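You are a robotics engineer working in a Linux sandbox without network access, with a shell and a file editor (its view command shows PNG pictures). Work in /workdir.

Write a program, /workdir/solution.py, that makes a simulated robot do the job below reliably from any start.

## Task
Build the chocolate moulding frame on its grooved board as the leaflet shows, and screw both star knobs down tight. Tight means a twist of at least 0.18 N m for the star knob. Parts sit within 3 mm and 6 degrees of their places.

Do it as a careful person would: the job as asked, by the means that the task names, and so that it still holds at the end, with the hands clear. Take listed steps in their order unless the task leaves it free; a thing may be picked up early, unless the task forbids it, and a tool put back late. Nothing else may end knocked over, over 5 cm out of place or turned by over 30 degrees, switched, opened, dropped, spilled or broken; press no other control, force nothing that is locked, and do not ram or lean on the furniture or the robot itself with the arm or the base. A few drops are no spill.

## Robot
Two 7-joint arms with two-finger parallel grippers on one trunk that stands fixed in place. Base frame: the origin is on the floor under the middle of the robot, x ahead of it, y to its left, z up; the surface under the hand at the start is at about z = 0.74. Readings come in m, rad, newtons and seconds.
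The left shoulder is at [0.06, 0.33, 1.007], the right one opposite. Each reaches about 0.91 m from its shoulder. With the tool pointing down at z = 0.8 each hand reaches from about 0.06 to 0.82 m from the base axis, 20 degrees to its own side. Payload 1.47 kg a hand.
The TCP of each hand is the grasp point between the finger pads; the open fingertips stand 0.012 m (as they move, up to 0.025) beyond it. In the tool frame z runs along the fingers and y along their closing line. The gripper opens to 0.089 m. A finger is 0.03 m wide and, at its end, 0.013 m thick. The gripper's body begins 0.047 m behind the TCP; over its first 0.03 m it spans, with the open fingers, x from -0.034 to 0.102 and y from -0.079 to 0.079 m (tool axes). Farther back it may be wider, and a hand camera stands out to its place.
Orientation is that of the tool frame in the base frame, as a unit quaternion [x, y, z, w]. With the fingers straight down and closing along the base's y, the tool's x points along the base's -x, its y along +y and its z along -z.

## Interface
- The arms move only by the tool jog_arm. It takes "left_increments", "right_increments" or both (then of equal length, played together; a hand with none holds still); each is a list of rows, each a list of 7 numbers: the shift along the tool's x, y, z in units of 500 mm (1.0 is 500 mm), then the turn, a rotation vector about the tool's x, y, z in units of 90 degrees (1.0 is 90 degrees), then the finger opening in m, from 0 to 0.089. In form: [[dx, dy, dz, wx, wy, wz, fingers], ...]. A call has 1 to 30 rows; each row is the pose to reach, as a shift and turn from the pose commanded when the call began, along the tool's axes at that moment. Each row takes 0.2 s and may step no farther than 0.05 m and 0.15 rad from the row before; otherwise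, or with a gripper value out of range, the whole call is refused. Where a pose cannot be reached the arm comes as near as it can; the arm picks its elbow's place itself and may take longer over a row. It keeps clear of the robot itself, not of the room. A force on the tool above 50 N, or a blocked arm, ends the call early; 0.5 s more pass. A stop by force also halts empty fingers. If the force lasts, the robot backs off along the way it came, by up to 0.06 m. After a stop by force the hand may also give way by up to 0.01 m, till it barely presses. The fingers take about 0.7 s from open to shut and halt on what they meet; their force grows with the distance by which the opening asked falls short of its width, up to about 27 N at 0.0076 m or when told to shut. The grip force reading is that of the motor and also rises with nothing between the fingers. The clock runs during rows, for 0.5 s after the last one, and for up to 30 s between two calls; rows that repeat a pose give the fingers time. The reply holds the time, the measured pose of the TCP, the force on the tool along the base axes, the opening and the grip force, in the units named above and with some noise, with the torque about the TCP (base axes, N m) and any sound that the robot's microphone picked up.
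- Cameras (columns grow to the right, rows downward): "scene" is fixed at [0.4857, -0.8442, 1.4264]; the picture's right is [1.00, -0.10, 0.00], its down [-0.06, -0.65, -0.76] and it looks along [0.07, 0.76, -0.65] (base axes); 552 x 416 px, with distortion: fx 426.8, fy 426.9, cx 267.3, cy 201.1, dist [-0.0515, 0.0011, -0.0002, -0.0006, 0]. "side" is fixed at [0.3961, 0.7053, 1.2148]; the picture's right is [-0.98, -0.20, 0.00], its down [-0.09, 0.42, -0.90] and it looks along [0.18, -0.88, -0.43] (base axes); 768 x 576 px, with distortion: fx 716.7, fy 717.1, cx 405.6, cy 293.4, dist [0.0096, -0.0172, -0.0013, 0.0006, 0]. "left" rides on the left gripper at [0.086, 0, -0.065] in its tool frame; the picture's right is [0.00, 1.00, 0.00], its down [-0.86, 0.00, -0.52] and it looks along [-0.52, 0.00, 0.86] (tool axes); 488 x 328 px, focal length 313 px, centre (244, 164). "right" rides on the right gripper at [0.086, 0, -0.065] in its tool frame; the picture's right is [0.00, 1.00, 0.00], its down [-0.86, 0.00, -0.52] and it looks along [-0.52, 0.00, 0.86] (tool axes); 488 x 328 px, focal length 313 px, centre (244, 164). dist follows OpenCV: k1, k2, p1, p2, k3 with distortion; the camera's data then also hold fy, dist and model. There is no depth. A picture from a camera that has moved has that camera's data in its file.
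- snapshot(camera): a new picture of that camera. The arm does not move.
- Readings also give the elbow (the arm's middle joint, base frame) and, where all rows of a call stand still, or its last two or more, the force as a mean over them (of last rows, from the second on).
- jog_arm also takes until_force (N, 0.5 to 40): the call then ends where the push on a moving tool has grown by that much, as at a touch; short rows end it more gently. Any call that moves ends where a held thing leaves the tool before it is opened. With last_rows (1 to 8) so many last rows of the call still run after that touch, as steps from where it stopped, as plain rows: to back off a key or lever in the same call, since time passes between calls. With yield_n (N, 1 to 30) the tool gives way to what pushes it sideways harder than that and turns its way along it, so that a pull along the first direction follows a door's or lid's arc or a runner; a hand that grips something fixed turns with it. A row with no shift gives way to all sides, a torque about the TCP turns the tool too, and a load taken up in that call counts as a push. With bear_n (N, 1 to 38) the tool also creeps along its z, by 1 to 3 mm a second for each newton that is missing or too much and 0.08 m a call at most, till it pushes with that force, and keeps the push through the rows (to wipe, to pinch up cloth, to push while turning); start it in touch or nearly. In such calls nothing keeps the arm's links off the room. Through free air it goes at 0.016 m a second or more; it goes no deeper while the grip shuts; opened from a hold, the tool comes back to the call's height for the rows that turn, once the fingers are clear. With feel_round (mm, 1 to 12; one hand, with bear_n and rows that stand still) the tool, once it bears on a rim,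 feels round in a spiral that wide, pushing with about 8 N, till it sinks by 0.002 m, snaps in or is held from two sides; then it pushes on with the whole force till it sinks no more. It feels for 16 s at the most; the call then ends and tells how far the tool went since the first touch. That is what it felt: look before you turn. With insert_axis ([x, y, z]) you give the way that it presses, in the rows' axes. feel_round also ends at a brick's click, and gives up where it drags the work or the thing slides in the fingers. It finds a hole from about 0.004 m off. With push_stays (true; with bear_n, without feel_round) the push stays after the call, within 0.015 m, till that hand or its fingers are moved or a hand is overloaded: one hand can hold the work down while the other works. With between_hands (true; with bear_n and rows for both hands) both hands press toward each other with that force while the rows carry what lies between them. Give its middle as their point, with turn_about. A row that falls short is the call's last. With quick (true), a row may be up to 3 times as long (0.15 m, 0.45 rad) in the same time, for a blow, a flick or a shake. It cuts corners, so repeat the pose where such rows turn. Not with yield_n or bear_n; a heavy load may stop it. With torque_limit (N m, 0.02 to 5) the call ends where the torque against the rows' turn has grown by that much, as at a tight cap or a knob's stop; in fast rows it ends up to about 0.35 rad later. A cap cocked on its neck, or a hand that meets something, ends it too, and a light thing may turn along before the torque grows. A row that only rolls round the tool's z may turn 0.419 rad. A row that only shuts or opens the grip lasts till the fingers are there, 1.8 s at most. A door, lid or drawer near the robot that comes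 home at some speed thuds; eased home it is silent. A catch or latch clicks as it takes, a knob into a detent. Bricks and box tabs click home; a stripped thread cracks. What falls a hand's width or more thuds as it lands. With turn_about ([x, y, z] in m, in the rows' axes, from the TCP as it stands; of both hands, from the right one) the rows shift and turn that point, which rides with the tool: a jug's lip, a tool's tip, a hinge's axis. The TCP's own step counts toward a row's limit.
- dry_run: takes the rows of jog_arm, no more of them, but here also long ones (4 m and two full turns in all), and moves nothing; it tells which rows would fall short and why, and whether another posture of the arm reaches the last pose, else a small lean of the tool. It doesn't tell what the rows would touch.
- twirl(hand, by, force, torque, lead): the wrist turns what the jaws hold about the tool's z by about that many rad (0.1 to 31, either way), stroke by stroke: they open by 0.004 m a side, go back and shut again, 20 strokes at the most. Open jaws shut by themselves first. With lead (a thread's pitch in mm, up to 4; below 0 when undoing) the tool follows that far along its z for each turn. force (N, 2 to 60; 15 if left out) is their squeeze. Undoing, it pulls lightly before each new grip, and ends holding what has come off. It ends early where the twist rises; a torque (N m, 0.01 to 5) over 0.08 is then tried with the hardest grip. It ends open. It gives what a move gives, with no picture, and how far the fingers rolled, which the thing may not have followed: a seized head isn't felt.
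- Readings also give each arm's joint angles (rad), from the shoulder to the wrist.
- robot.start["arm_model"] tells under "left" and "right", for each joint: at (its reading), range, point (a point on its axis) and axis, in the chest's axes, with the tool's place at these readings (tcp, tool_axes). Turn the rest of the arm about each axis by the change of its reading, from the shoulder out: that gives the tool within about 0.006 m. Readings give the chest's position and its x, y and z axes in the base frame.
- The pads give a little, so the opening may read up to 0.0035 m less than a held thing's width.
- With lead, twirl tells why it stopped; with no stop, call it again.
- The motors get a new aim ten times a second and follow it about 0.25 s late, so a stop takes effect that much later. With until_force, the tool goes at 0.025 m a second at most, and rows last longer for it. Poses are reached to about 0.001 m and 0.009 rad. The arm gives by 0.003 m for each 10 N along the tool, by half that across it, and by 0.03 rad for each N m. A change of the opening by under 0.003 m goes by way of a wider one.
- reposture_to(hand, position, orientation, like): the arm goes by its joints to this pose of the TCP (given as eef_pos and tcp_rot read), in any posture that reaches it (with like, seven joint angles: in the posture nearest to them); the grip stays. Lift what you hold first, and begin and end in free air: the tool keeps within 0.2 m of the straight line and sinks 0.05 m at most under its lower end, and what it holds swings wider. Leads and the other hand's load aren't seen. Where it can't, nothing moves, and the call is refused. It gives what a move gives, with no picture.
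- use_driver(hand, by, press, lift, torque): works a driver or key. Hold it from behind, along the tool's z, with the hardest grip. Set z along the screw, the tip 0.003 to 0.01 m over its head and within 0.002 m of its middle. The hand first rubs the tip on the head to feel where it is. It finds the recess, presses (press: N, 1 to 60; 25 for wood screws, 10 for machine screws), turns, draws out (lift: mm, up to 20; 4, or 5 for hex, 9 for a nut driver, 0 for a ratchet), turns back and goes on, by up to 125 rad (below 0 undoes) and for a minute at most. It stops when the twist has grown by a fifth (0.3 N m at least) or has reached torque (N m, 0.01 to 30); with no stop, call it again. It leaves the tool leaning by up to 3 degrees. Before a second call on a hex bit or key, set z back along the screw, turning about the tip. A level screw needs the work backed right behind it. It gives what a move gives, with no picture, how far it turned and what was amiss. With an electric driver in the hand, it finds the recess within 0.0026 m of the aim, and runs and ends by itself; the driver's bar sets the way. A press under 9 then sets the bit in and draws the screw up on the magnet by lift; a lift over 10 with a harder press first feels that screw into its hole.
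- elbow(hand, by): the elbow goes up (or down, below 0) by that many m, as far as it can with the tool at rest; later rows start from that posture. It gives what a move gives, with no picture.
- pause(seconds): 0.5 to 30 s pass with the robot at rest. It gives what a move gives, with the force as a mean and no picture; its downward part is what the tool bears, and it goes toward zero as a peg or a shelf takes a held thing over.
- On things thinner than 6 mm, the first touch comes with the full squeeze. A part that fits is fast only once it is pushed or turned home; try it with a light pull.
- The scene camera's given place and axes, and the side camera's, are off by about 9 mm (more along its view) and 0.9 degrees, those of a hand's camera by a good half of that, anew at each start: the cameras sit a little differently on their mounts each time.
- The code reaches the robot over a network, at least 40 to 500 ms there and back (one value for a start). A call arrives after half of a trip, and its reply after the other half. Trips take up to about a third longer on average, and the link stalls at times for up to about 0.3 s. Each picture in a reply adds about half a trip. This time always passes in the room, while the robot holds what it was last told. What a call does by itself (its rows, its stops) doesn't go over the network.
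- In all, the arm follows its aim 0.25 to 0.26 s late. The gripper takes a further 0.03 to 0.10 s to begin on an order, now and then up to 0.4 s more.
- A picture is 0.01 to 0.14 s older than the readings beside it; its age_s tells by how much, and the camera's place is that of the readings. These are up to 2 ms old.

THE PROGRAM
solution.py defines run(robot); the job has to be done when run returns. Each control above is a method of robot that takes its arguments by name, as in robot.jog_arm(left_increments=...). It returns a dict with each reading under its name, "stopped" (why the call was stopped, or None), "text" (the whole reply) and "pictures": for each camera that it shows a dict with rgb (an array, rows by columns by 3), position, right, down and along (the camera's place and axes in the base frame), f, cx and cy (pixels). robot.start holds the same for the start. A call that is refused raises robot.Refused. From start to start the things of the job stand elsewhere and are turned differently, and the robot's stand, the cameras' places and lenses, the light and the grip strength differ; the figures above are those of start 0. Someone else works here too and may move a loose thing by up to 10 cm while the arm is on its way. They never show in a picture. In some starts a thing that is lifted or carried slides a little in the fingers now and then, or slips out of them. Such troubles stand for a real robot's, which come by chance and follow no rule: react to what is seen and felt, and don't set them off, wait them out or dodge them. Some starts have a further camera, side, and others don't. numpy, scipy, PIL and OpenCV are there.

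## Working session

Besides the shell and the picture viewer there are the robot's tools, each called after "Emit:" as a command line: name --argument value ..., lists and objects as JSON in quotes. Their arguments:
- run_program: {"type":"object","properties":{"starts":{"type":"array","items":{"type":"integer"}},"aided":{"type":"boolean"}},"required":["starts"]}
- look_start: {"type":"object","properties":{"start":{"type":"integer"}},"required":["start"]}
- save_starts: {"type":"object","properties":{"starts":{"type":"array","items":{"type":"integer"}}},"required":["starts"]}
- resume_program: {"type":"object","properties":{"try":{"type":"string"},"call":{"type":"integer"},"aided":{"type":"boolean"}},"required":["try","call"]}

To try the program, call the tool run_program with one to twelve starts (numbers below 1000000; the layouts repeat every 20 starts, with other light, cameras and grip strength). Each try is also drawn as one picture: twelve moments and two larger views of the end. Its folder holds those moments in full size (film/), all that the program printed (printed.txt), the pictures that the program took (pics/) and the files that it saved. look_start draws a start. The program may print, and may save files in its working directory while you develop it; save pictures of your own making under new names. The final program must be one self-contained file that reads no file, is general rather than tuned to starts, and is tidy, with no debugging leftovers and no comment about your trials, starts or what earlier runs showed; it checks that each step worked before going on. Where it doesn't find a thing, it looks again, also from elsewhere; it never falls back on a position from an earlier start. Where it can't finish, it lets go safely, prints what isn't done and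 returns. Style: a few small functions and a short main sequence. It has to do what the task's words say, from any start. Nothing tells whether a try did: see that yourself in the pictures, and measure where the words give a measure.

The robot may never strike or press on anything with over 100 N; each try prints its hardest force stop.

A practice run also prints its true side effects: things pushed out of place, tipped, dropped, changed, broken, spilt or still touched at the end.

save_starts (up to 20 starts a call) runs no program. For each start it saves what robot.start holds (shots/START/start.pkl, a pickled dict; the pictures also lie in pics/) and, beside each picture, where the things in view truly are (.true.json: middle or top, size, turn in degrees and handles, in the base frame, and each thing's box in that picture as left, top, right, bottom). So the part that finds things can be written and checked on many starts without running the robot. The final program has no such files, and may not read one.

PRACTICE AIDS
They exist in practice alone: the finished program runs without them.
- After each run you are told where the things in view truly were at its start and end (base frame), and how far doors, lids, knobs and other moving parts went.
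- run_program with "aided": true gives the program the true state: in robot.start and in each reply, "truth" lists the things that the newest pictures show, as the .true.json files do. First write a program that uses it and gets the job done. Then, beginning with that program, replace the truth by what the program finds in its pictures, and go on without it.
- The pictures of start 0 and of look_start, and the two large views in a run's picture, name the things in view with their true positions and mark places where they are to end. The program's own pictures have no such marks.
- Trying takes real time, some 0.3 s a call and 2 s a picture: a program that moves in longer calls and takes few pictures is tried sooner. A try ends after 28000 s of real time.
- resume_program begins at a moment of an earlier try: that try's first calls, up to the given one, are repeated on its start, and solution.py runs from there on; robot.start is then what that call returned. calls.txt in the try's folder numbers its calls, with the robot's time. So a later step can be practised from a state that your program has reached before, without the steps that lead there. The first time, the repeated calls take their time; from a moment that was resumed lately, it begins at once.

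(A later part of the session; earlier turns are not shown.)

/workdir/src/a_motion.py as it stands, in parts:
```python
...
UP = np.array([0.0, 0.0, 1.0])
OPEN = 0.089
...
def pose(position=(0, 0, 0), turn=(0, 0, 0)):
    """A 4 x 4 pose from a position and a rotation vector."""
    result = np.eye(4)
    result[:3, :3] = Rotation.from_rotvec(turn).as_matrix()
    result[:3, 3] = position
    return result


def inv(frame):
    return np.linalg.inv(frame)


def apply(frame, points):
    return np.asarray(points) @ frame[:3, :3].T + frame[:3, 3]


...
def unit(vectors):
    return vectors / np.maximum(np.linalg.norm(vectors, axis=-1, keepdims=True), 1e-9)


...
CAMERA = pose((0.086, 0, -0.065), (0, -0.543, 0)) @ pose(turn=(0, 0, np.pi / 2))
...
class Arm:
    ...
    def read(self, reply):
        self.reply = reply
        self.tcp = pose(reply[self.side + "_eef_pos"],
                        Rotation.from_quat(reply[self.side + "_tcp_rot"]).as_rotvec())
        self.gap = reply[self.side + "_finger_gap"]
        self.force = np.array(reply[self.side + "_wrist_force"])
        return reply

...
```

Emit:
run_program --starts '[1,17,3,13]' --aided true

```text
start 1: the program ran to its end; ended at 67 s after 38 calls; force stops 0; side effects: none; picture: runs/007_start1/film.png
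truly, at the start (base frame, m): grooved board middle [0.543, -0.17, 0.778], turned -89.0 degrees; end slat middle [0.575, 0.225, 0.755], turned 180.0 degrees; cross slat middle [0.553, 0.023, 0.762], turned -2.0 degrees; cross slat middle [0.557, 0.183, 0.762], turned -2.0 degrees; cross slat middle [0.555, 0.103, 0.762], turned -2.0 degrees; end slat middle [0.68, 0.105, 0.755], turned 91.0 degrees; side rail middle [0.682, -0.185, 0.76], turned -90.0 degrees; dividing rail middle [0.724, -0.185, 0.76], turned -90.0 degrees; side rail middle [0.803, -0.217, 0.747], turned 89.0 degrees; clamp bar middle [0.503, -0.518, 0.75], turned -81.0 degrees; clamp bar middle [0.57, -0.424, 0.75], turned -88.0 degrees; star knob middle [0.762, -0.413, 0.752], turned -15.0 degrees; star knob middle [0.435, -0.414, 0.752], turned -71.0 degrees; cross slat holder middle [0.555, 0.103, 0.748], turned -92.0 degrees; grinding disc middle [0.497, -0.625, 0.754], turned -90.0 degrees; splash hood middle [0.647, -0.625, 0.768], turned -90.0 degrees
truly, at the end (base frame, m): grooved board middle [0.543, -0.17, 0.778], turned -89.0 degrees; end slat middle [0.575, 0.225, 0.755], turned 180.0 degrees; cross slat middle [0.553, 0.023, 0.762], turned -2.0 degrees; cross slat middle [0.557, 0.183, 0.762], turned -2.0 degrees; cross slat middle [0.555, 0.103, 0.762], turned -2.0 degrees; end slat middle [0.68, 0.105, 0.755], turned 91.0 degrees; side rail middle [0.682, -0.185, 0.76], turned -90.0 degrees; dividing rail middle [0.724, -0.185, 0.76], turned -90.0 degrees; side rail middle [0.803, -0.217, 0.747], turned 89.0 degrees; clamp bar middle [0.503, -0.518, 0.75], turned -81.0 degrees; clamp bar middle [0.57, -0.424, 0.75], turned -88.0 degrees; star knob middle [0.762, -0.413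, 0.752], turned -15.0 degrees; star knob middle [0.435, -0.414, 0.752], turned -71.0 degrees; grinding disc middle [0.497, -0.625, 0.754], turned -90.0 degrees; splash hood middle [0.647, -0.625, 0.768], turned -90.0 degrees; bridge bar middle [0.527, -0.72, 0.749], turned -90.0 degrees
15 0.0047] None [2.646, -0.325, -2.241, 1.874, -0.318, 0.986, 0.293] 28.3
right [ 0.591 -0.225  0.907] [0.0014 0.006 ] None [2.66, -0.478, -2.412, 1.71, -0.136, 1.168, 1.121] 31.4
left [0.39  0.403 1.032] [0.001  0.0049] None [-0.063, -0.094, -0.166, 1.93, 0.017, 1.747, -3.063] 40.8
left [0.621 0.382 1.026] [0.0024 0.003 ] None [0.012, 0.497, -0.173, 1.18, 0.11, 1.66, -2.993] 42.9
left [0.609 0.124 1.026] [0.0017 0.0042] None [0.347, 0.613, -0.026, 0.997, 0.077, 1.716, -2.815] 45.1
left [0.391 0.12  1.032] [0.0019 0.0061] None [0.386, 0.03, 0.058, 1.799, 0.185, 1.71, -2.71] 47.0
left [ 0.471 -0.17   0.918] [0.0025 0.0071] None [0.822, 0.585, 0.129, 1.4, -0.216, 1.08, -2.117] 49.6
left [ 0.543 -0.15   0.973] [0.0018 0.0038] None [0.675, 0.522, 0.021, 1.428, 0.407, 0.939, -1.077] 53.8
left [ 0.551 -0.151  0.94 ] [0.0015 0.006 ] None [0.967, 0.782, -0.318, 1.037, 0.182, 1.271, 0.456] 57.5
left [ 0.575 -0.102  0.907] [0.0012 0.0065] None [0.85, 0.845, -0.41, 1.03, 0.524, 1.374, 1.3] 60.6

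start 17: the program ran to its end; ended at 70 s after 38 calls; force stops 0; side effects: none; picture: runs/007_start17/film.png
truly, at the start (base frame, m): grooved board middle [0.564, -0.168, 0.778], turned -90.0 degrees; end slat middle [0.657, 0.166, 0.762], turned -5.0 degrees; cross slat middle [0.646, 0.046, 0.762], turned -5.0 degrees; cross slat middle [0.66, 0.206, 0.762], turned -5.0 degrees; cross slat middle [0.653, 0.126, 0.762], turned -5.0 degrees; end slat middle [0.65, 0.086, 0.762], turned -5.0 degrees; side rail middle [0.748, -0.158, 0.76], turned -89.0 degrees; dividing rail middle [0.79, -0.157, 0.76], turned -89.0 degrees; side rail middle [0.832, -0.156, 0.76], turned -89.0 degrees; clamp bar middle [0.612, -0.433, 0.75], turned 98.0 degrees; clamp bar middle [0.799, -0.516, 0.75], turned 95.0 degrees; star knob middle [0.708, -0.345, 0.752], turned 60.0 degrees; star knob middle [0.553, -0.541, 0.752], turned -167.0 degrees; cross slat holder middle [0.653, 0.126, 0.748], turned -95.0 degrees; grinding disc middle [0.547, -0.625, 0.754], turned -90.0 degrees
truly, at the end (base frame, m): grooved board middle [0.564, -0.168, 0.778], turned -90.0 degrees; end slat middle [0.657, 0.166, 0.762], turned -5.0 degrees; cross slat middle [0.646, 0.046, 0.762], turned -5.0 degrees; cross slat middle [0.66, 0.206, 0.762], turned -5.0 degrees; cross slat middle [0.653, 0.126, 0.762], turned -5.0 degrees; end slat middle [0.65, 0.086, 0.762], turned -5.0 degrees; side rail middle [0.748, -0.158, 0.76], turned -89.0 degrees; dividing rail middle [0.79, -0.157, 0.76], turned -89.0 degrees; side rail middle [0.832, -0.156, 0.76], turned -89.0 degrees; clamp bar middle [0.612, -0.433, 0.75], turned 98.0 degrees; clamp bar middle [0.799, -0.516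, 0.75], turned 95.0 degrees; star knob middle [0.708, -0.345, 0.752], turned 60.0 degrees; star knob middle [0.553, -0.541, 0.752], turned -167.0 degrees; grinding disc middle [0.547, -0.625, 0.754], turned -90.0 degrees
0039] None [2.724, -0.391, -2.306, 1.785, -0.354, 1.016, 0.3] 26.6
right [ 0.612 -0.223  0.907] [0.0018 0.0031] None [2.688, -0.559, -2.407, 1.6, -0.192, 1.218, 1.155] 30.1
left [0.39  0.403 1.032] [0.0018 0.0035] None [-0.037, -0.093, -0.188, 1.929, 0.016, 1.749, -3.06] 40.2
left [0.621 0.382 1.026] [0.0028 0.0022] None [-0.021, 0.497, -0.127, 1.182, 0.093, 1.658, -2.983] 42.7
left [0.609 0.124 1.026] [0.0014 0.0029] None [0.323, 0.609, 0.014, 1.0, 0.054, 1.714, -2.803] 45.3
left [0.391 0.12  1.032] [0.0034 0.0032] None [0.344, 0.033, 0.098, 1.792, 0.183, 1.717, -2.714] 47.6
left [ 0.492 -0.168  0.918] [0.004 0.008] None [0.789, 0.634, 0.143, 1.335, -0.227, 1.089, -2.143] 50.6
left [ 0.564 -0.148  0.973] [0.0036 0.011 ] None [0.639, 0.574, 0.044, 1.337, 0.377, 0.981, -1.079] 55.1
left [ 0.564 -0.143  0.94 ] [0.0012 0.0081] None [0.927, 0.81, -0.3, 0.981, 0.182, 1.297, 0.447] 59.2
left [ 0.588 -0.094  0.907] [0.0013 0.0067] None [0.808, 0.871, -0.393, 0.983, 0.511, 1.386, 1.288] 62.7

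start 3: the program ran to its end; ended at 82 s after 38 calls; force stops 0; side effects: none; picture: runs/007_start3/film.png
truly, at the start (base frame, m): grooved board middle [0.497, -0.054, 0.778], turned -91.0 degrees; end slat middle [0.501, 0.275, 0.762], turned 5.0 degrees; cross slat middle [0.513, 0.156, 0.762], turned 5.0 degrees; cross slat middle [0.498, 0.315, 0.762], turned 5.0 degrees; cross slat middle [0.711, 0.25, 0.755], turned -78.0 degrees; end slat middle [0.509, 0.196, 0.762], turned 5.0 degrees; side rail middle [0.648, -0.028, 0.76], turned -85.0 degrees; dividing rail middle [0.714, -0.211, 0.755], turned 90.0 degrees; side rail middle [0.732, -0.02, 0.76], turned -85.0 degrees; clamp bar middle [0.469, -0.242, 0.75], turned -90.0 degrees; clamp bar middle [0.511, -0.296, 0.75], turned -91.0 degrees; star knob middle [0.458, -0.351, 0.752], turned 50.0 degrees; star knob middle [0.632, -0.368, 0.752], turned -21.0 degrees; cross slat holder middle [0.505, 0.236, 0.748], turned -85.0 degrees; grinding disc middle [0.447, -0.475, 0.754], turned -90.0 degrees
truly, at the end (base frame, m): grooved board middle [0.497, -0.054, 0.778], turned -91.0 degrees; end slat middle [0.501, 0.275, 0.762], turned 5.0 degrees; cross slat middle [0.513, 0.156, 0.762], turned 5.0 degrees; cross slat middle [0.498, 0.315, 0.762], turned 5.0 degrees; cross slat middle [0.711, 0.25, 0.755], turned -78.0 degrees; end slat middle [0.509, 0.196, 0.762], turned 5.0 degrees; side rail middle [0.648, -0.028, 0.76], turned -85.0 degrees; dividing rail middle [0.714, -0.211, 0.755], turned 90.0 degrees; side rail middle [0.732, -0.02, 0.76], turned -85.0 degrees; clamp bar middle [0.469, -0.242, 0.75], turned -90.0 degrees; clamp bar middle [0.511, -0.296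, 0.75], turned -91.0 degrees; star knob middle [0.458, -0.351, 0.752], turned 50.0 degrees; star knob middle [0.632, -0.368, 0.752], turned -21.0 degrees; grinding disc middle [0.447, -0.475, 0.754], turned -90.0 degrees; bridge bar middle [0.477, -0.57, 0.749], turned -90.0 degrees; wing nut middle [0.432, -0.635, 0.75], turned -90.0 degrees
0064] None [2.801, -0.408, -2.117, 1.833, -0.452, 1.044, 0.607] 32.1
right [ 0.545 -0.109  0.907] [0.0009 0.0063] None [2.7, -0.471, -2.22, 1.812, -0.19, 1.091, 1.386] 36.3
left [0.39  0.403 1.032] [0.0009 0.0062] None [-0.124, -0.091, -0.108, 1.93, 0.021, 1.749, -3.072] 47.3
left [0.621 0.382 1.026] [0.0012 0.002 ] None [-0.021, 0.51, -0.136, 1.161, 0.099, 1.669, -2.986] 50.4
left [0.609 0.124 1.026] [0.0027 0.0021] None [0.298, 0.604, 0.065, 1.002, 0.028, 1.716, -2.786] 53.5
left [0.391 0.12  1.032] [0.0023 0.0028] None [0.358, 0.044, 0.086, 1.791, 0.183, 1.712, -2.709] 56.7
left [ 0.425 -0.054  0.918] [0.0025 0.0046] None [0.597, 0.173, 0.269, 2.011, -0.215, 0.869, -2.155] 59.8
left [ 0.497 -0.034  0.973] [0.0021 0.0057] None [0.426, 0.168, 0.161, 1.922, 0.461, 0.852, -1.262] 65.0
left [ 0.534 -0.063  0.94 ] [0.0009 0.0079] None [0.798, 0.454, -0.11, 1.538, 0.0, 1.072, 0.463] 69.8
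left [0.545 0.001 0.907] [0.0005 0.0051] None [0.696, 0.478, -0.216, 1.581, 0.333, 1.159, 1.216] 73.9

start 13: the program ran to its end; ended at 64 s after 38 calls; force stops 0; side effects: none; picture: runs/007_start13/film.png
truly, at the start (base frame, m): grooved board middle [0.494, -0.072, 0.778], turned -88.0 degrees; end slat middle [0.49, 0.255, 0.762], turned -1.0 degrees; cross slat middle [0.487, 0.136, 0.762], turned -1.0 degrees; cross slat middle [0.646, 0.193, 0.755], turned 81.0 degrees; cross slat middle [0.766, 0.142, 0.755], turned 92.0 degrees; end slat middle [0.488, 0.176, 0.762], turned -1.0 degrees; side rail middle [0.665, -0.104, 0.76], turned -97.0 degrees; dividing rail middle [0.707, -0.11, 0.76], turned -97.0 degrees; side rail middle [0.748, -0.115, 0.76], turned -97.0 degrees; clamp bar middle [0.576, -0.339, 0.75], turned -4.0 degrees; clamp bar middle [0.453, -0.339, 0.75], turned -93.0 degrees; star knob middle [0.66, -0.292, 0.752], turned 169.0 degrees; star knob middle [0.754, -0.302, 0.752], turned -5.0 degrees; cross slat holder middle [0.489, 0.216, 0.748], turned -91.0 degrees; grinding disc middle [0.447, -0.525, 0.754], turned -90.0 degrees
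truly, at the end (base frame, m): grooved board middle [0.494, -0.072, 0.778], turned -88.0 degrees; end slat middle [0.49, 0.255, 0.762], turned -1.0 degrees; cross slat middle [0.487, 0.136, 0.762], turned -1.0 degrees; cross slat middle [0.646, 0.193, 0.755], turned 81.0 degrees; cross slat middle [0.766, 0.142, 0.755], turned 92.0 degrees; end slat middle [0.488, 0.176, 0.762], turned -1.0 degrees; side rail middle [0.665, -0.104, 0.76], turned -97.0 degrees; dividing rail middle [0.707, -0.11, 0.76], turned -97.0 degrees; side rail middle [0.748, -0.115, 0.76], turned -97.0 degrees; clamp bar middle [0.576, -0.339, 0.75], turned -4.0 degrees; clamp bar middle [0.453, -0.339, 0.75], turned -93.0 degrees; star knob middle [0.66, -0.292, 0.752], turned 169.0 degrees; star knob middle [0.754, -0.302, 0.752], turned -5.0 degrees; grinding disc middle [0.447, -0.525, 0.754], turned -90.0 degrees; bridge bar middle [0.477, -0.62, 0.749], turned -90.0 degrees; splash hood middle [0.597, -0.525, 0.768], turned -90.0 degrees
 None [2.744, -0.353, -2.112, 1.888, -0.394, 1.009, 0.548] 24.0
right [ 0.542 -0.127  0.907] [0.0018 0.0031] None [2.721, -0.41, -2.293, 1.84, -0.119, 1.093, 1.312] 27.1
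left [0.39  0.403 1.032] [0.0018 0.0063] None [0.016, -0.096, -0.244, 1.936, 0.016, 1.742, -3.065] 36.2
left [0.621 0.382 1.026] [0.0022 0.0055] None [0.012, 0.504, -0.18, 1.162, 0.11, 1.672, -2.991] 38.5
left [0.609 0.124 1.026] [0.0023 0.0029] None [0.344, 0.621, -0.024, 0.977, 0.077, 1.723, -2.815] 41.3
left [0.391 0.12  1.032] [0.0012 0.0029] None [0.386, 0.035, 0.061, 1.794, 0.183, 1.716, -2.704] 43.9
left [ 0.422 -0.072  0.918] [0.0014 0.003 ] None [0.721, 0.213, 0.171, 1.953, -0.201, 0.887, -2.138] 46.2
left [ 0.494 -0.052  0.973] [0.0005 0.0028] None [0.543, 0.187, 0.073, 1.895, 0.466, 0.853, -1.23] 51.0
left [ 0.531 -0.081  0.94 ] [0.0001 0.0047] None [0.895, 0.49, -0.209, 1.491, 0.065, 1.084, 0.442] 54.7
left [ 0.542 -0.017  0.907] [0.0005 0.0037] None [0.796, 0.515, -0.311, 1.541, 0.386, 1.178, 1.218] 57.8
```

```bash
cd /workdir; for r in runs/007_start1 runs/007_start17; do cut -c1-200 $r/printed.txt | sed 's/ *$//'; done
```

```text
(np.float64(0.0007810249675906666), np.float64(0.0011469651941800776)) [-0.492, -0.536, 0.086, 2.297, 0.044, 1.381, -2.571] 2.3
(np.float64(0.0005099019513592121), np.float64(0.002305260609068636)) [-0.485, -0.536, 0.08, 2.295, 0.04, 1.381, -2.566] 9.1
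right [ 0.39  -0.443  1.032] [0.0003 0.0045] None [0.853, -0.129, -1.114, 1.888, -0.087, 1.758, -3.065] 11.9
right [ 0.621 -0.422  1.026] [0.0024 0.0041] None [2.384, -0.754, -2.072, 1.086, -0.56, 1.789, -2.698] 14.3
right [ 0.618 -0.16   1.026] [0.0012 0.0042] None [2.876, -0.826, -2.032, 0.988, -0.613, 1.833, -2.541] 16.5
right [ 0.391 -0.16   1.032] [0.0023 0.0061] None [1.993, -0.351, -1.436, 1.852, -0.098, 1.709, -2.505] 18.6
right [ 0.471 -0.17   0.918] [0.0019 0.0071] None [1.644, -0.358, -1.19, 2.346, -0.536, 0.864, -2.349] 20.5
right [ 0.543 -0.19   0.973] [0.0031 0.0038] None [1.901, -0.314, -1.681, 2.035, 0.143, 0.981, -1.447] 24.6
right [ 0.58  -0.161  0.94 ] [0.0015 0.0047] None [2.646, -0.325, -2.241, 1.874, -0.318, 0.986, 0.293] 28.3
right [ 0.591 -0.225  0.907] [0.0014 0.006 ] None [2.66, -0.478, -2.412, 1.71, -0.136, 1.168, 1.121] 31.4
left [0.39  0.403 1.032] [0.001  0.0049] None [-0.063, -0.094, -0.166, 1.93, 0.017, 1.747, -3.063] 40.8
left [0.621 0.382 1.026] [0.0024 0.003 ] None [0.012, 0.497, -0.173, 1.18, 0.11, 1.66, -2.993] 42.9
left [0.609 0.124 1.026] [0.0017 0.0042] None [0.347, 0.613, -0.026, 0.997, 0.077, 1.716, -2.815] 45.1
left [0.391 0.12  1.032] [0.0019 0.0061] None [0.386, 0.03, 0.058, 1.799, 0.185, 1.71, -2.71] 47.0
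left [ 0.471 -0.17   0.918] [0.0025 0.0071] None [0.822, 0.585, 0.129, 1.4, -0.216, 1.08, -2.117] 49.6
left [ 0.543 -0.15   0.973] [0.0018 0.0038] None [0.675, 0.522, 0.021, 1.428, 0.407, 0.939, -1.077] 53.8
left [ 0.551 -0.151  0.94 ] [0.0015 0.006 ] None [0.967, 0.782, -0.318, 1.037, 0.182, 1.271, 0.456] 57.5
left [ 0.575 -0.102  0.907] [0.0012 0.0065] None [0.85, 0.845, -0.41, 1.03, 0.524, 1.374, 1.3] 60.6

(np.float64(0.0005196152422706), np.float64(0.0030517074671285536)) [-0.511, -0.539, 0.099, 2.297, 0.056, 1.379, -2.581] 2.1
(np.float64(0.0008366600265340468), np.float64(0.0030517074671286178)) [-0.487, -0.534, 0.086, 2.297, 0.042, 1.381, -2.564] 4.9
right [ 0.39  -0.443  1.032] [0.0011 0.0056] None [0.845, -0.141, -1.103, 1.892, -0.093, 1.754, -3.061] 7.9
right [ 0.621 -0.422  1.026] [0.0021 0.0038] None [2.384, -0.738, -2.091, 1.107, -0.541, 1.778, -2.704] 10.6
right [ 0.618 -0.16   1.026] [0.0009 0.0064] None [2.887, -0.815, -2.063, 0.988, -0.595, 1.824, -2.545] 13.2
right [ 0.391 -0.16   1.032] [0.0056 0.0081] None [1.97, -0.36, -1.412, 1.845, -0.096, 1.719, -2.503] 15.6
right [ 0.492 -0.168  0.918] [0.0025 0.0117] None [1.789, -0.281, -1.36, 2.281, -0.459, 0.836, -2.424] 18.1
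right [ 0.564 -0.188  0.973] [0.0014 0.0065] None [2.098, -0.372, -1.862, 1.943, 0.094, 0.997, -1.428] 22.5
right [ 0.601 -0.159  0.94 ] [0.0019 0.0039] None [2.724, -0.391, -2.306, 1.785, -0.354, 1.016, 0.3] 26.6
right [ 0.612 -0.223  0.907] [0.0018 0.0031] None [2.688, -0.559, -2.407, 1.6, -0.192, 1.218, 1.155] 30.1
left [0.39  0.403 1.032] [0.0018 0.0035] None [-0.037, -0.093, -0.188, 1.929, 0.016, 1.749, -3.06] 40.2
left [0.621 0.382 1.026] [0.0028 0.0022] None [-0.021, 0.497, -0.127, 1.182, 0.093, 1.658, -2.983] 42.7
left [0.609 0.124 1.026] [0.0014 0.0029] None [0.323, 0.609, 0.014, 1.0, 0.054, 1.714, -2.803] 45.3
left [0.391 0.12  1.032] [0.0034 0.0032] None [0.344, 0.033, 0.098, 1.792, 0.183, 1.717, -2.714] 47.6
left [ 0.492 -0.168  0.918] [0.004 0.008] None [0.789, 0.634, 0.143, 1.335, -0.227, 1.089, -2.143] 50.6
left [ 0.564 -0.148  0.973] [0.0036 0.011 ] None [0.639, 0.574, 0.044, 1.337, 0.377, 0.981, -1.079] 55.1
left [ 0.564 -0.143  0.94 ] [0.0012 0.0081] None [0.927, 0.81, -0.3, 0.981, 0.182, 1.297, 0.447] 59.2
left [ 0.588 -0.094  0.907] [0.0013 0.0067] None [0.808, 0.871, -0.393, 0.983, 0.511, 1.386, 1.288] 62.7
```

```bash
cd /workdir
cat > dev/col.py <<'E'
import pickle,json,numpy as np,cv2
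exec(open('src/a_motion.py').read())
np.set_printoptions(precision=2,suppress=True,linewidth=200)
for s in range(20):
    d=pickle.load(open(f'shots/{s}/start.pkl','rb'))
    for c in ('left','right'):
        p=d['pictures'][c]; im=p['rgb'].astype(np.float32)+2
        a=np.log(im[...,0]/im[...,1]); b=np.log(im[...,1]/im[...,2]); v=im.mean(2)
        tb=(a+b<-0.3)&(v>40)
        t=np.array([np.median(a[tb]),np.median(b[tb]),np.median(v[tb])])
        out={}
        R=np.array([p['right'],p['down'],p['along']])
        for th in json.load(open(f'shots/{s}/pics/000_{c}.true.json'))['things']:
            if th['name']=='grooved board':
                X=np.array(th['centre'])+[0,0,-0.008]+np.random.uniform(-.07,.07,(300,3))*[1,1.5,0]
                Y=(X-p['position'])@R.T; q=(Y[:,:2]/Y[:,2:]*p['f']+[244,164]).astype(int); q=q[(q[:,0]>0)&(q[:,0]<487)&(q[:,1]>0)&(q[:,1]<220)]
                if len(q)>30: out['board']=np.array([np.median(m[q[:,1],q[:,0]]) for m in (a,b,v)])
        f=np.array([np.median(m[290:320,20:70]) for m in (a,b,v)])
        print(s,c[0],t,out.get('board'),(out['board']-t)[:2] if out else '', 'finger',f, 'noise %.1f'%np.std((im-cv2.blur(im,(3,3)))[tb&(cv2.erode(tb.astype(np.uint8),np.ones((9,9)))>0)]))
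E
python3 dev/col.py; python3 - <<'E'
import pickle,cv2,numpy as np
ims=[]
for r,idx in (('007_start1',(0,1,2,9)),('007_start13',(1,2,10,11)),('007_start17',(1,2,7,10))):
    log,_=pickle.load(open(f'/workdir/runs/{r}/log.pkl','rb'))
    ims.append(np.hstack([log[i][1]['rgb'] for i in idx]))
cv2.imwrite('/workdir/pics/m1.png',np.vstack(ims)[...,::-1])
E
```

```text
0 l [ -0.35  -0.23 126.33] [  0.29   0.46 137.5 ] [0.64 0.69] finger [-0.18 -0.16 59.33] noise 0.7
0 r [ -0.32  -0.21 138.  ] [  0.32   0.48 144.67] [0.64 0.69] finger [ 0.03  0.   60.33] noise 1.9
1 l [ -0.31  -0.2  121.33] [  0.33   0.49 137.5 ] [0.64 0.69] finger [ 0.04  0.02 49.33] noise 1.5
1 r [ -0.3   -0.21 109.33] [  0.35   0.51 108.67] [0.66 0.72] finger [ 0.05  0.03 30.33] noise 0.8
2 l [ -0.29  -0.2  104.  ] [  0.37   0.5  119.17] [0.66 0.7 ] finger [ 0.07  0.02 44.33] noise 0.8
2 r [ -0.29  -0.18 112.67] [  0.36   0.51 116.  ] [0.66 0.69] finger [ 0.04  0.02 46.33] noise 0.7
3 l [-0.23 -0.16 99.67] [  0.44   0.57 106.33] [0.66 0.73] finger [ 0.14  0.08 40.33] noise 0.9
3 r [ -0.32  -0.21 128.  ] [  0.33   0.5  124.67] [0.65 0.71] finger [ 0.02  0.03 82.83] noise 1.0
4 l [ -0.25  -0.16 103.67] [  0.41   0.53 119.17] [0.66 0.68] finger [  0.1    0.12 205.17] noise 0.7
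4 r [-0.29 -0.17 92.67] [ 0.39  0.56 88.  ] [0.69 0.74] finger [ 0.11  0.09 27.33] noise 0.7
5 l [ -0.29  -0.2  130.  ] [  0.35   0.5  142.17] [0.65 0.71] finger [ 0.06  0.02 60.  ] noise 1.3
5 r [ -0.27  -0.23 134.67] [  0.38   0.49 125.  ] [0.65 0.72] finger [ 0.09 -0.04 48.67] noise 1.6
6 l [-0.33 -0.2  98.33] [  0.34   0.5  117.  ] [0.67 0.7 ] finger [ 0.02  0.03 38.33] noise 1.0
6 r [ -0.29  -0.18 114.67] [  0.37   0.51 106.67] [0.66 0.69] finger [ 0.03  0.03 40.33] noise 0.7
7 l [ -0.32  -0.19 110.67] None  finger [ 0.09  0.1  82.67] noise 0.7
7 r [ -0.25  -0.13 122.67] [  0.41   0.59 121.33] [0.66 0.72] finger [ 0.13  0.11 46.  ] noise 1.0
8 l [ -0.32  -0.23 133.  ] [  0.35   0.46 136.33] [0.66 0.69] finger [ 0.05  0.   63.33] noise 1.0
8 r [ -0.36  -0.25 111.33] [  0.31   0.45 111.5 ] [0.67 0.7 ] finger [-0.03 -0.05 39.33] noise 0.7
9 l [ -0.32  -0.19 107.33] [  0.35   0.51 117.83] [0.66 0.7 ] finger [ 0.03  0.03 48.33] noise 1.4
9 r [ -0.31  -0.21 107.  ] [  0.36   0.52 104.  ] [0.67 0.72] finger [ 0.03  0.03 38.  ] noise 0.7
10 l [ -0.29  -0.2  133.33] [  0.36   0.46 139.5 ] [0.64 0.67] finger [ 0.1   0.03 42.33] noise 1.0
10 r [ -0.3   -0.24 180.  ] [  0.33   0.45 162.  ] [0.63 0.69] finger [ 0.05 -0.03 51.  ] noise 2.1
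11 l [ -0.28  -0.18 104.  ] [  0.39   0.53 111.67] [0.67 0.71] finger [ 0.12  0.1  59.33] noise 0.7
11 r [ -0.26  -0.17 120.  ] [  0.4    0.55 117.83] [0.66 0.72] finger [ 0.13  0.07 39.  ] noise 0.8
12 l [ -0.26  -0.2  105.67] [  0.4    0.51 119.  ] [0.66 0.71] finger [-0.06 -0.09 52.  ] noise 1.6
12 r [ -0.23  -0.17 102.67] [  0.43   0.55 102.33] [0.66 0.73] finger [ 0.11  0.06 35.  ] noise 1.0
13 l [ -0.26  -0.12 101.67] [  0.39   0.59 116.33] [0.65 0.7 ] finger [ 0.1   0.14 39.67] noise 0.7
13 r [ -0.29  -0.12 117.33] [  0.37   0.61 109.33] [0.66 0.74] finger [  0.05   0.12 134.5 ] noise 0.9
14 l [-0.3  -0.15 80.33] [ 0.38  0.57 83.  ] [0.68 0.72] finger [ 0.08  0.11 39.33] noise 0.8
14 r [ -0.24  -0.13 112.67] [ 0.43  0.61 99.33] [0.67 0.75] finger [ 0.13  0.13 49.67] noise 0.7
15 l [-0.24 -0.16 97.33] [  0.41   0.54 117.  ] [0.65 0.7 ] finger [ 0.11  0.07 45.67] noise 0.8
15 r [ -0.24  -0.17 116.33] [  0.42   0.56 114.33] [0.66 0.73] finger [ 0.14  0.07 36.33] noise 0.8
16 l [ -0.38  -0.22 130.67] [  0.26   0.46 148.67] [0.64 0.67] finger [-0.05 -0.02 60.33] noise 0.8
16 r [ -0.36  -0.25 141.  ] [  0.28   0.44 142.17] [0.64 0.69] finger [ -0.02  -0.01 224.5 ] noise 1.1
17 l [ -0.27  -0.14 110.33] [  0.39   0.55 122.33] [0.66 0.69] finger [ -0.25  -0.13 128.  ] noise 0.9
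17 r [ -0.24  -0.14 118.33] [  0.43   0.59 112.33] [0.67 0.73] finger [ -0.23  -0.14 122.  ] noise 1.0
18 l [-0.29 -0.2  97.  ] [  0.35   0.5  127.  ] [0.65 0.7 ] finger [ 0.06  0.04 54.  ] noise 0.8
18 r [ -0.28  -0.22 101.67] [  0.37   0.49 118.67] [0.65 0.71] finger [ 0.07  0.04 36.33] noise 0.7
19 l [ -0.34  -0.24 129.  ] [  0.3    0.45 146.  ] [0.64 0.68] finger [ 0.   -0.02 58.5 ] noise 1.1
19 r [ -0.32  -0.22 112.33] [  0.33   0.51 111.67] [0.65 0.73] finger [ 0.    0.   34.33] noise 0.8
```

View /workdir/pics/m1.png

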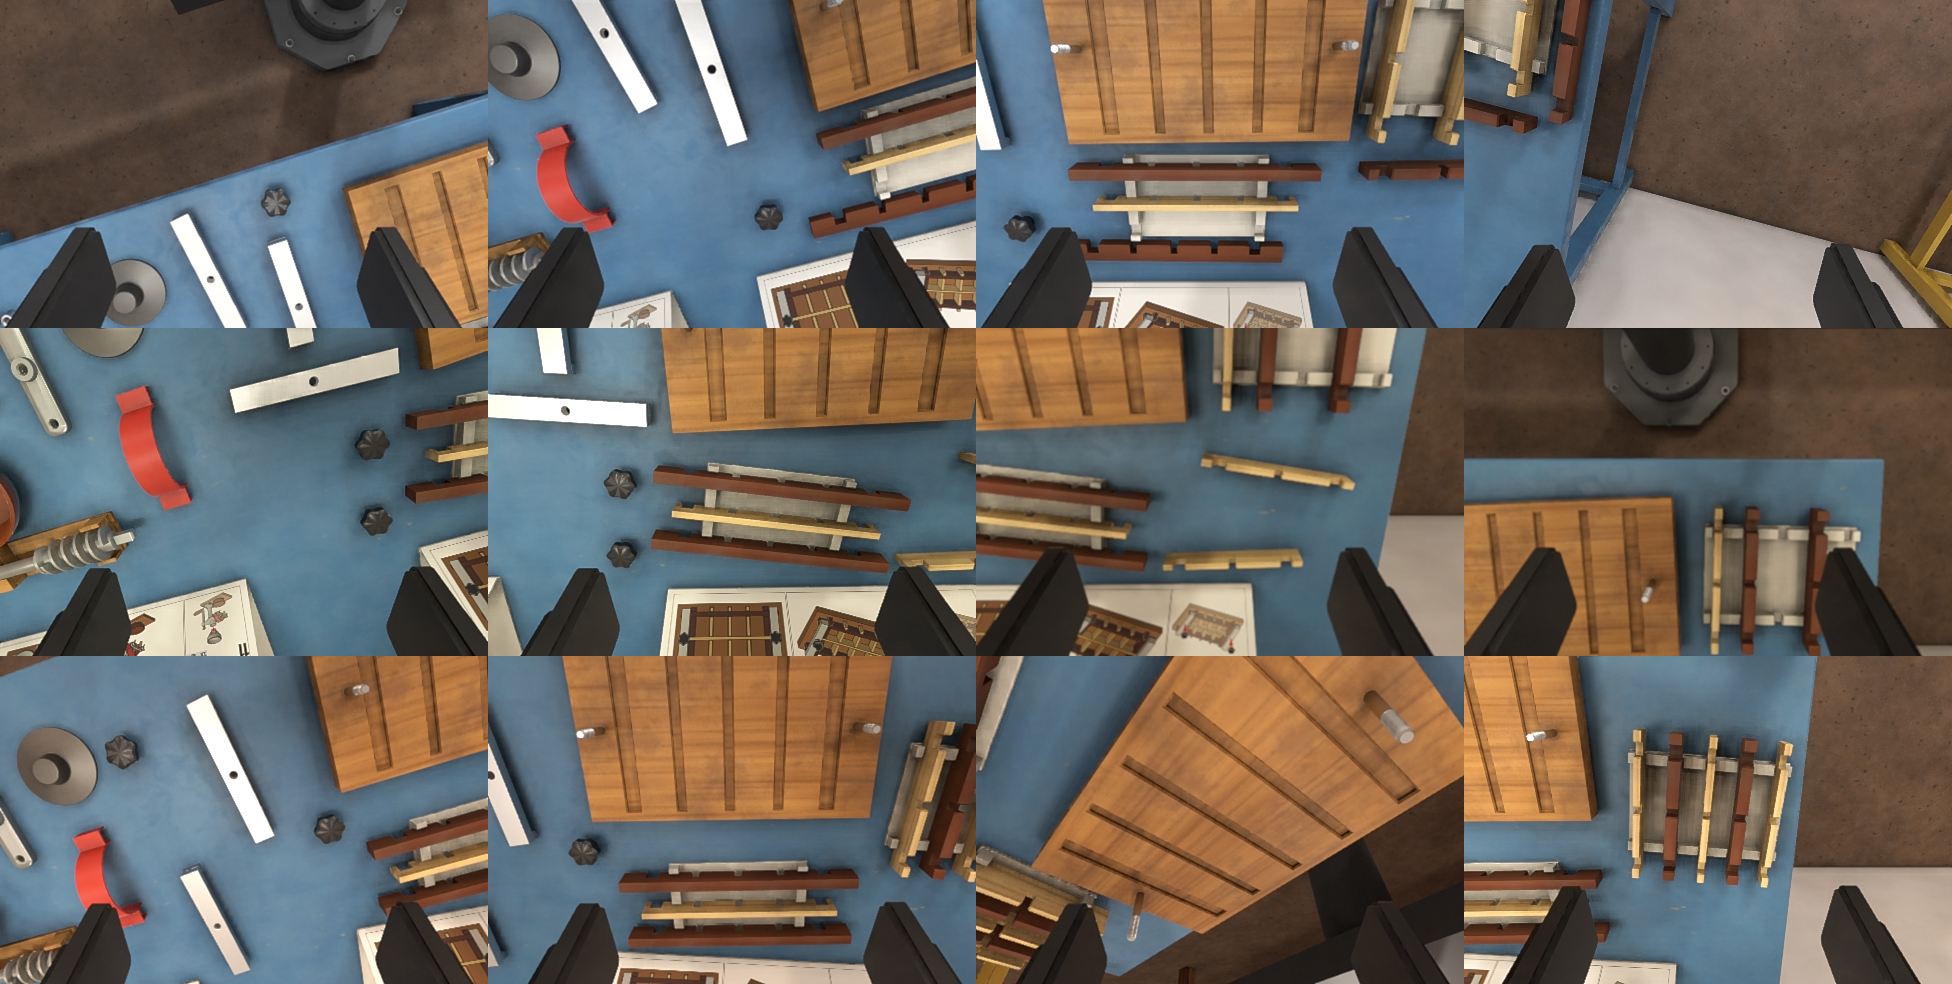

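```bash
cd /workdir; cat > src/b_shapes.py <<'E'


# ---------------------------------------------------------------- shapes of the parts

BOARD_HEIGHT = 0.029
PITCH = 0.054
STUD = 0.132


def block(x, y, z):
    """Corners of a box from its three ranges."""
    return np.array([(a, b, c) for a in x for b in y for c in z], float)


def loop(corners, spacing=0.004):
    """Points along a closed polygon, each with its direction."""
    rows = []
    for a, b in zip(corners, np.roll(corners, -1, axis=0)):
        count = max(int(np.linalg.norm(b - a) / spacing), 1)
        rows += [(a + (b - a) * (k + 0.5) / count, unit(b - a)) for k in range(count)]
    return np.array(rows)


def ring(radius, z, count=24):
    angle = np.arange(count) * 2 * np.pi / count
    return np.c_[radius * np.cos(angle), radius * np.sin(angle), np.full(count, z)]


def rectangle(x, y, z):
    return np.array([(x[0], y[0], z), (x[1], y[0], z), (x[1], y[1], z), (x[0], y[1], z)])


def span(size, middle=0.0):
    return middle - size / 2, middle + size / 2


def outer_edges(boxes, spacing=0.004):
    """Points on the jutting edges of a union of boxes."""
    rows = []
    for box in boxes:
        for i, j in [(i, i + d) for d in (1, 2, 4) for i in range(8) if not i & d]:
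            rows += list(loop(box[[i, j]], spacing)[::2])
    rows = np.array(rows)
    around = rows[:, :1] + 1e-4 * block((-1, 1), (-1, 1), (-1, 1))
    inside = np.any([((around > b[0]) & (around < b[7])).all(2) for b in boxes], axis=0)
    return rows[inside.sum(1) <= 2]


class Kind:
    """A sort of part: x runs along it, y across it, z points up once it is in its place."""

    def __init__(self, name, colour, size, pieces, edges=None, marks=None):
        self.name, self.colour, self.size, self.pieces = name, colour, np.array(size), pieces
        self.edges = outer_edges(pieces, 0.002) if edges is None else edges
        self.marks = np.zeros((0, 2, 3)) if marks is None else marks


def notched(name, colour, size, notches, depth, side):
    """A bar with notches (middle, width) cut into its upper (side 1) or lower (-1) edge."""
    length, thickness, height = size
    floor = side * (height / 2 - depth)
    cuts = [-length / 2, *[x for middle, width in notches for x in span(width, middle)], length / 2]
    teeth = [block(x, span(thickness), sorted((floor, side * height / 2)))
             for x in zip(cuts[::2], cuts[1::2])]
    back = block(span(length), span(thickness), sorted((floor, -side * height / 2)))
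    return Kind(name, colour, size, [back] + teeth)


def board_kind():
    """The board's frame lies in its top face."""
    x, y = span(0.316), span(0.2)
    rims = [rectangle(span(0.018 if abs(k) == 2 else 0.012, k * PITCH), span(0.1796), 0)
            for k in range(-2, 3)]
    body = [block(x, y, (-BOARD_HEIGHT, 0))]
    return Kind("board", "board", (0.316, 0.2, BOARD_HEIGHT), body, outer_edges(body, 0.003),
                np.vstack([loop(r, 0.008) for r in rims + [rectangle(x, y, 0)]]))


def knob_kind():
    radius = 0.0165 + 0.0015 * np.cos(np.arange(48) * np.pi / 4)
    low, high = ring(radius, 0.0, 48), ring(radius, 0.010, 48)
    lobes = [np.vstack([np.roll(rim, 4 - 8 * k, axis=0)[:9] for rim in (low, high)]
                       + [[(0, 0, 0), (0, 0, 0.012)]]) for k in range(6)]
    hub = ring(0.009, -0.012)
    return Kind("star knob", "black", (0.036, 0.036, 0.024), lobes + [np.vstack([hub, ring(0.009, 0)])],
                np.vstack([loop(low), loop(high), loop(hub)]))


NARROW, WIDE, RAIL_OFFSET = 0.0092, 0.0152, 0.068
SLAT_NOTCHES = [(-RAIL_OFFSET, WIDE), (0, NARROW), (RAIL_OFFSET, WIDE)]
RAIL_NOTCHES = [(k * PITCH, WIDE if abs(k) == 2 else NARROW) for k in range(-2, 3)]
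BOARD = board_kind()
CROSS_SLAT = notched("cross slat", "pale", (0.176, 0.008, 0.030), SLAT_NOTCHES, 0.013, 1)
END_SLAT = notched("end slat", "dark", (0.176, 0.014, 0.030), SLAT_NOTCHES, 0.013, 1)
DIVIDING_RAIL = notched("dividing rail", "pale", (0.246, 0.008, 0.026), RAIL_NOTCHES, 0.013, -1)
SIDE_RAIL = notched("side rail", "dark", (0.292, 0.014, 0.026), RAIL_NOTCHES, 0.013, -1)
CLAMP_BAR = notched("clamp bar", "metal", (0.172, 0.024, 0.020), [(0, 0.154)], 0.008, -1)
CLAMP_BAR.marks = loop(ring(0.005, 0.010))
KNOB = knob_kind()


class Thing:
    def __init__(self, kind, frame):
        self.kind, self.frame, self.score = kind, frame, 0.0
E
cat > src/c_vision.py <<'E'


# ---------------------------------------------------------------- pictures

def ramp(values, zero, one):
    return np.clip((values - zero) / (one - zero), 0, 1)


def sample(image, pixels):
    pixels = np.clip(pixels, -9, 999).astype(np.float32)
    return cv2.remap(image, pixels[..., 0], pixels[..., 1], cv2.INTER_LINEAR)


class View:
    """A hand camera's picture with the place that it was taken from."""

    def __init__(self, arm, picture):
        self.arm, self.focal = arm, picture["f"]
        self.centre = np.array([picture["cx"], picture["cy"]]) - 0.5
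        self.nominal = pose(picture["position"])
        self.nominal[:3, :3] = np.transpose([picture["right"], picture["down"], picture["along"]])
        self.tcp, self.gap = self.nominal @ inv(CAMERA), arm.gap
        self.rgb = cv2.GaussianBlur(picture["rgb"].astype(np.float32), (0, 0), 0.6)

    @property
    def camera(self):
        return self.nominal @ pose(self.arm.mount[:3], self.arm.mount[3:])

    def project(self, points):
        local = apply(inv(self.camera), points)
        return local[..., :2] / np.maximum(local[..., 2:], 0.005) * self.focal + self.centre

    def paint(self, frame, pieces):
        """The mask of convex pieces that stand at frame."""
        mask = np.zeros(self.rgb.shape[:2], np.uint8)
        for piece in pieces:
            hull = cv2.convexHull(self.project(apply(frame, piece)).astype(np.float32))
            cv2.fillConvexPoly(mask, np.round(hull * 16).astype(np.int32), 1, shift=4)
        return mask.astype(np.float32)

    def clear(self):
        """The mask of what the fingers leave in sight."""
        tip, inner = fingertip(self.gap), self.gap / 2
        finger = np.vstack([block(span(0.030), (inner, inner + 0.016), (tip + 0.001,)),
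                            block(span(0.036), (inner, inner + 0.032), (-0.045,))])
        mask = 1 - self.paint(self.tcp, [finger, finger * (1, -1, 1)])
        mask[[0, -1]] = mask[:, [0, -1]] = 0
        return cv2.erode(mask, np.ones((5, 5)))


def fingertip(gap):
    """How far the fingertips stand beyond the TCP."""
    return float(np.interp(gap, (0.03, 0.05, 0.07, OPEN), (0.0242, 0.0222, 0.018, 0.012)))
E
cat > dev/load.py <<'E'
import pickle,glob,time,sys
for f in sorted(glob.glob('/workdir/src/*.py')): exec(compile(open(f).read(),f,'exec'))
np.set_printoptions(precision=2,suppress=True,linewidth=200)
class FakeArm:
    def __init__(s,side): s.side=side; s.mount=np.zeros(6); s.gap=0.089; s.tint=None
KINDS={k.name:k for k in (CROSS_SLAT,END_SLAT,DIVIDING_RAIL,SIDE_RAIL,CLAMP_BAR,KNOB)}
DATA=['007_start1','007_start17','007_start3','007_start13','006_start4','006_start15']
def truth_thing(t):
    if t['name']=='grooved board': return Thing(BOARD,pose([*t['centre'][:2],0.74+BOARD_HEIGHT],UP*np.radians(t['yaw'])))
    if t['name'] not in KINDS: return None
    return Thing(KINDS[t['name']],pose(t['centre'],UP*np.radians(t['yaw']+(90 if t['name']=='clamp bar' else 0)))@pose(turn=(np.radians(t['tilt']),0,0)))
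def load(r):
    log,truth=pickle.load(open(f'/workdir/runs/{r}/log.pkl','rb'))
    arms={s:FakeArm(s) for s in('left','right')}; views=[]
    for side,p,tcp,gap in log:
        arms[side].gap=gap; views.append(View(arms[side],p))
    th=[x for x in map(truth_thing,truth) if x]
    return arms,views,[t for t in th if t.kind is BOARD][0],[t for t in th if t.kind is not BOARD]
E
cat > dev/col2.py <<'E'
exec(open('dev/load.py').read())
import collections
S=collections.defaultdict(list)
for r in DATA:
    arms,views,board,th=load(r)
    for v in views:
        im=v.rgb+2; a=np.log(im[...,0]/im[...,1]); b=np.log(im[...,1]/im[...,2]); l=im.mean(2)
        tb=(a+b<-0.3)&(l>40)
        if tb.sum()<3000: continue
        a=a-np.median(a[tb])-0.35; b=b-np.median(b[tb])-0.23; l=np.log(l/np.median(l[tb]))
        cl=v.clear()
        allm=[v.paint(t.frame,t.kind.pieces) for t in th]; tot=sum(allm); bm=v.paint(board.frame,BOARD.pieces)
        for t,m in list(zip(th,allm))+[(board,bm)]:
            if np.linalg.norm(v.camera[:3,3]-t.frame[:3,3])>0.5 or (v.camera[:3,2]@(t.frame[:3,3]-v.camera[:3,3]))<0.15: continue
            other=cv2.dilate(tot+bm-m,np.ones((9,9)))
            k=(cv2.erode(m*cl,np.ones((11,11)))>0)&(other==0)
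            S[t.kind.colour].append(np.c_[a[k],b[k],l[k]])
        S['table'].append(np.c_[a[tb],b[tb],l[tb]][::20])
img=np.zeros((600,1500,3),np.uint8)
cols=dict(table=(255,100,0),board=(0,128,255),pale=(0,255,255),dark=(0,0,255),metal=(255,255,255),black=(0,255,0))
for c,x in S.items():
    x=np.vstack(x); print(c,len(x),np.percentile(x,[5,25,50,75,95],axis=0).T.ravel())
    x=x[np.random.permutation(len(x))[:15000]]
    for p in x:
        img[np.clip(int(420-p[1]*400),0,599),np.clip(int(280+p[0]*400),0,749)]=cols[c]
        img[np.clip(int(220-p[2]*180),0,599),np.clip(int(1030+(p[0]+p[1])*250),750,1499)]=cols[c]
for k in np.arange(-0.6,1.01,0.2):
    cv2.putText(img,'%.1f'%k,(int(270+k*400),595),0,0.4,(200,200,200)); cv2.putText(img,'%.1f'%k,(0,int(424-k*400)),0,0.4,(200,200,200))
    cv2.putText(img,'%.1f'%k,(int(1020+k*250),595),0,0.4,(200,200,200))
for k in np.arange(-2,1.1,0.5): cv2.putText(img,'%.1f'%k,(752,int(224-k*180)),0,0.4,(200,200,200))
cv2.imwrite('pics/m1.png',img)
E
python3 dev/col2.py
```

```text
metal 74005 [-0.25 -0.07 -0.05 -0.04 -0.02 -0.19 -0.05 -0.02 -0.01  0.   -0.3   0.51  0.66  0.74  0.8 ]
black 4950 [-0.21 -0.04 -0.02 -0.    0.02 -0.17 -0.02 -0.01  0.01  0.03 -1.02 -0.69 -0.56 -0.37 -0.1 ]
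board 3917237 [ 0.22  0.26  0.28  0.3   0.34  0.35  0.42  0.45  0.49  0.55 -0.3  -0.02  0.11  0.21  0.34]
table 165882 [-0.4  -0.37 -0.35 -0.33 -0.29 -0.25 -0.24 -0.23 -0.22 -0.2  -0.45 -0.12 -0.    0.08  0.17]
dark 205113 [ 0.01  0.39  0.44  0.48  0.54  0.06  0.23  0.28  0.34  0.43 -1.17 -0.82 -0.45 -0.28 -0.  ]
pale 80541 [-0.    0.11  0.15  0.18  0.22  0.08  0.34  0.39  0.42  0.47 -0.64 -0.28 -0.02  0.23  0.56]
```

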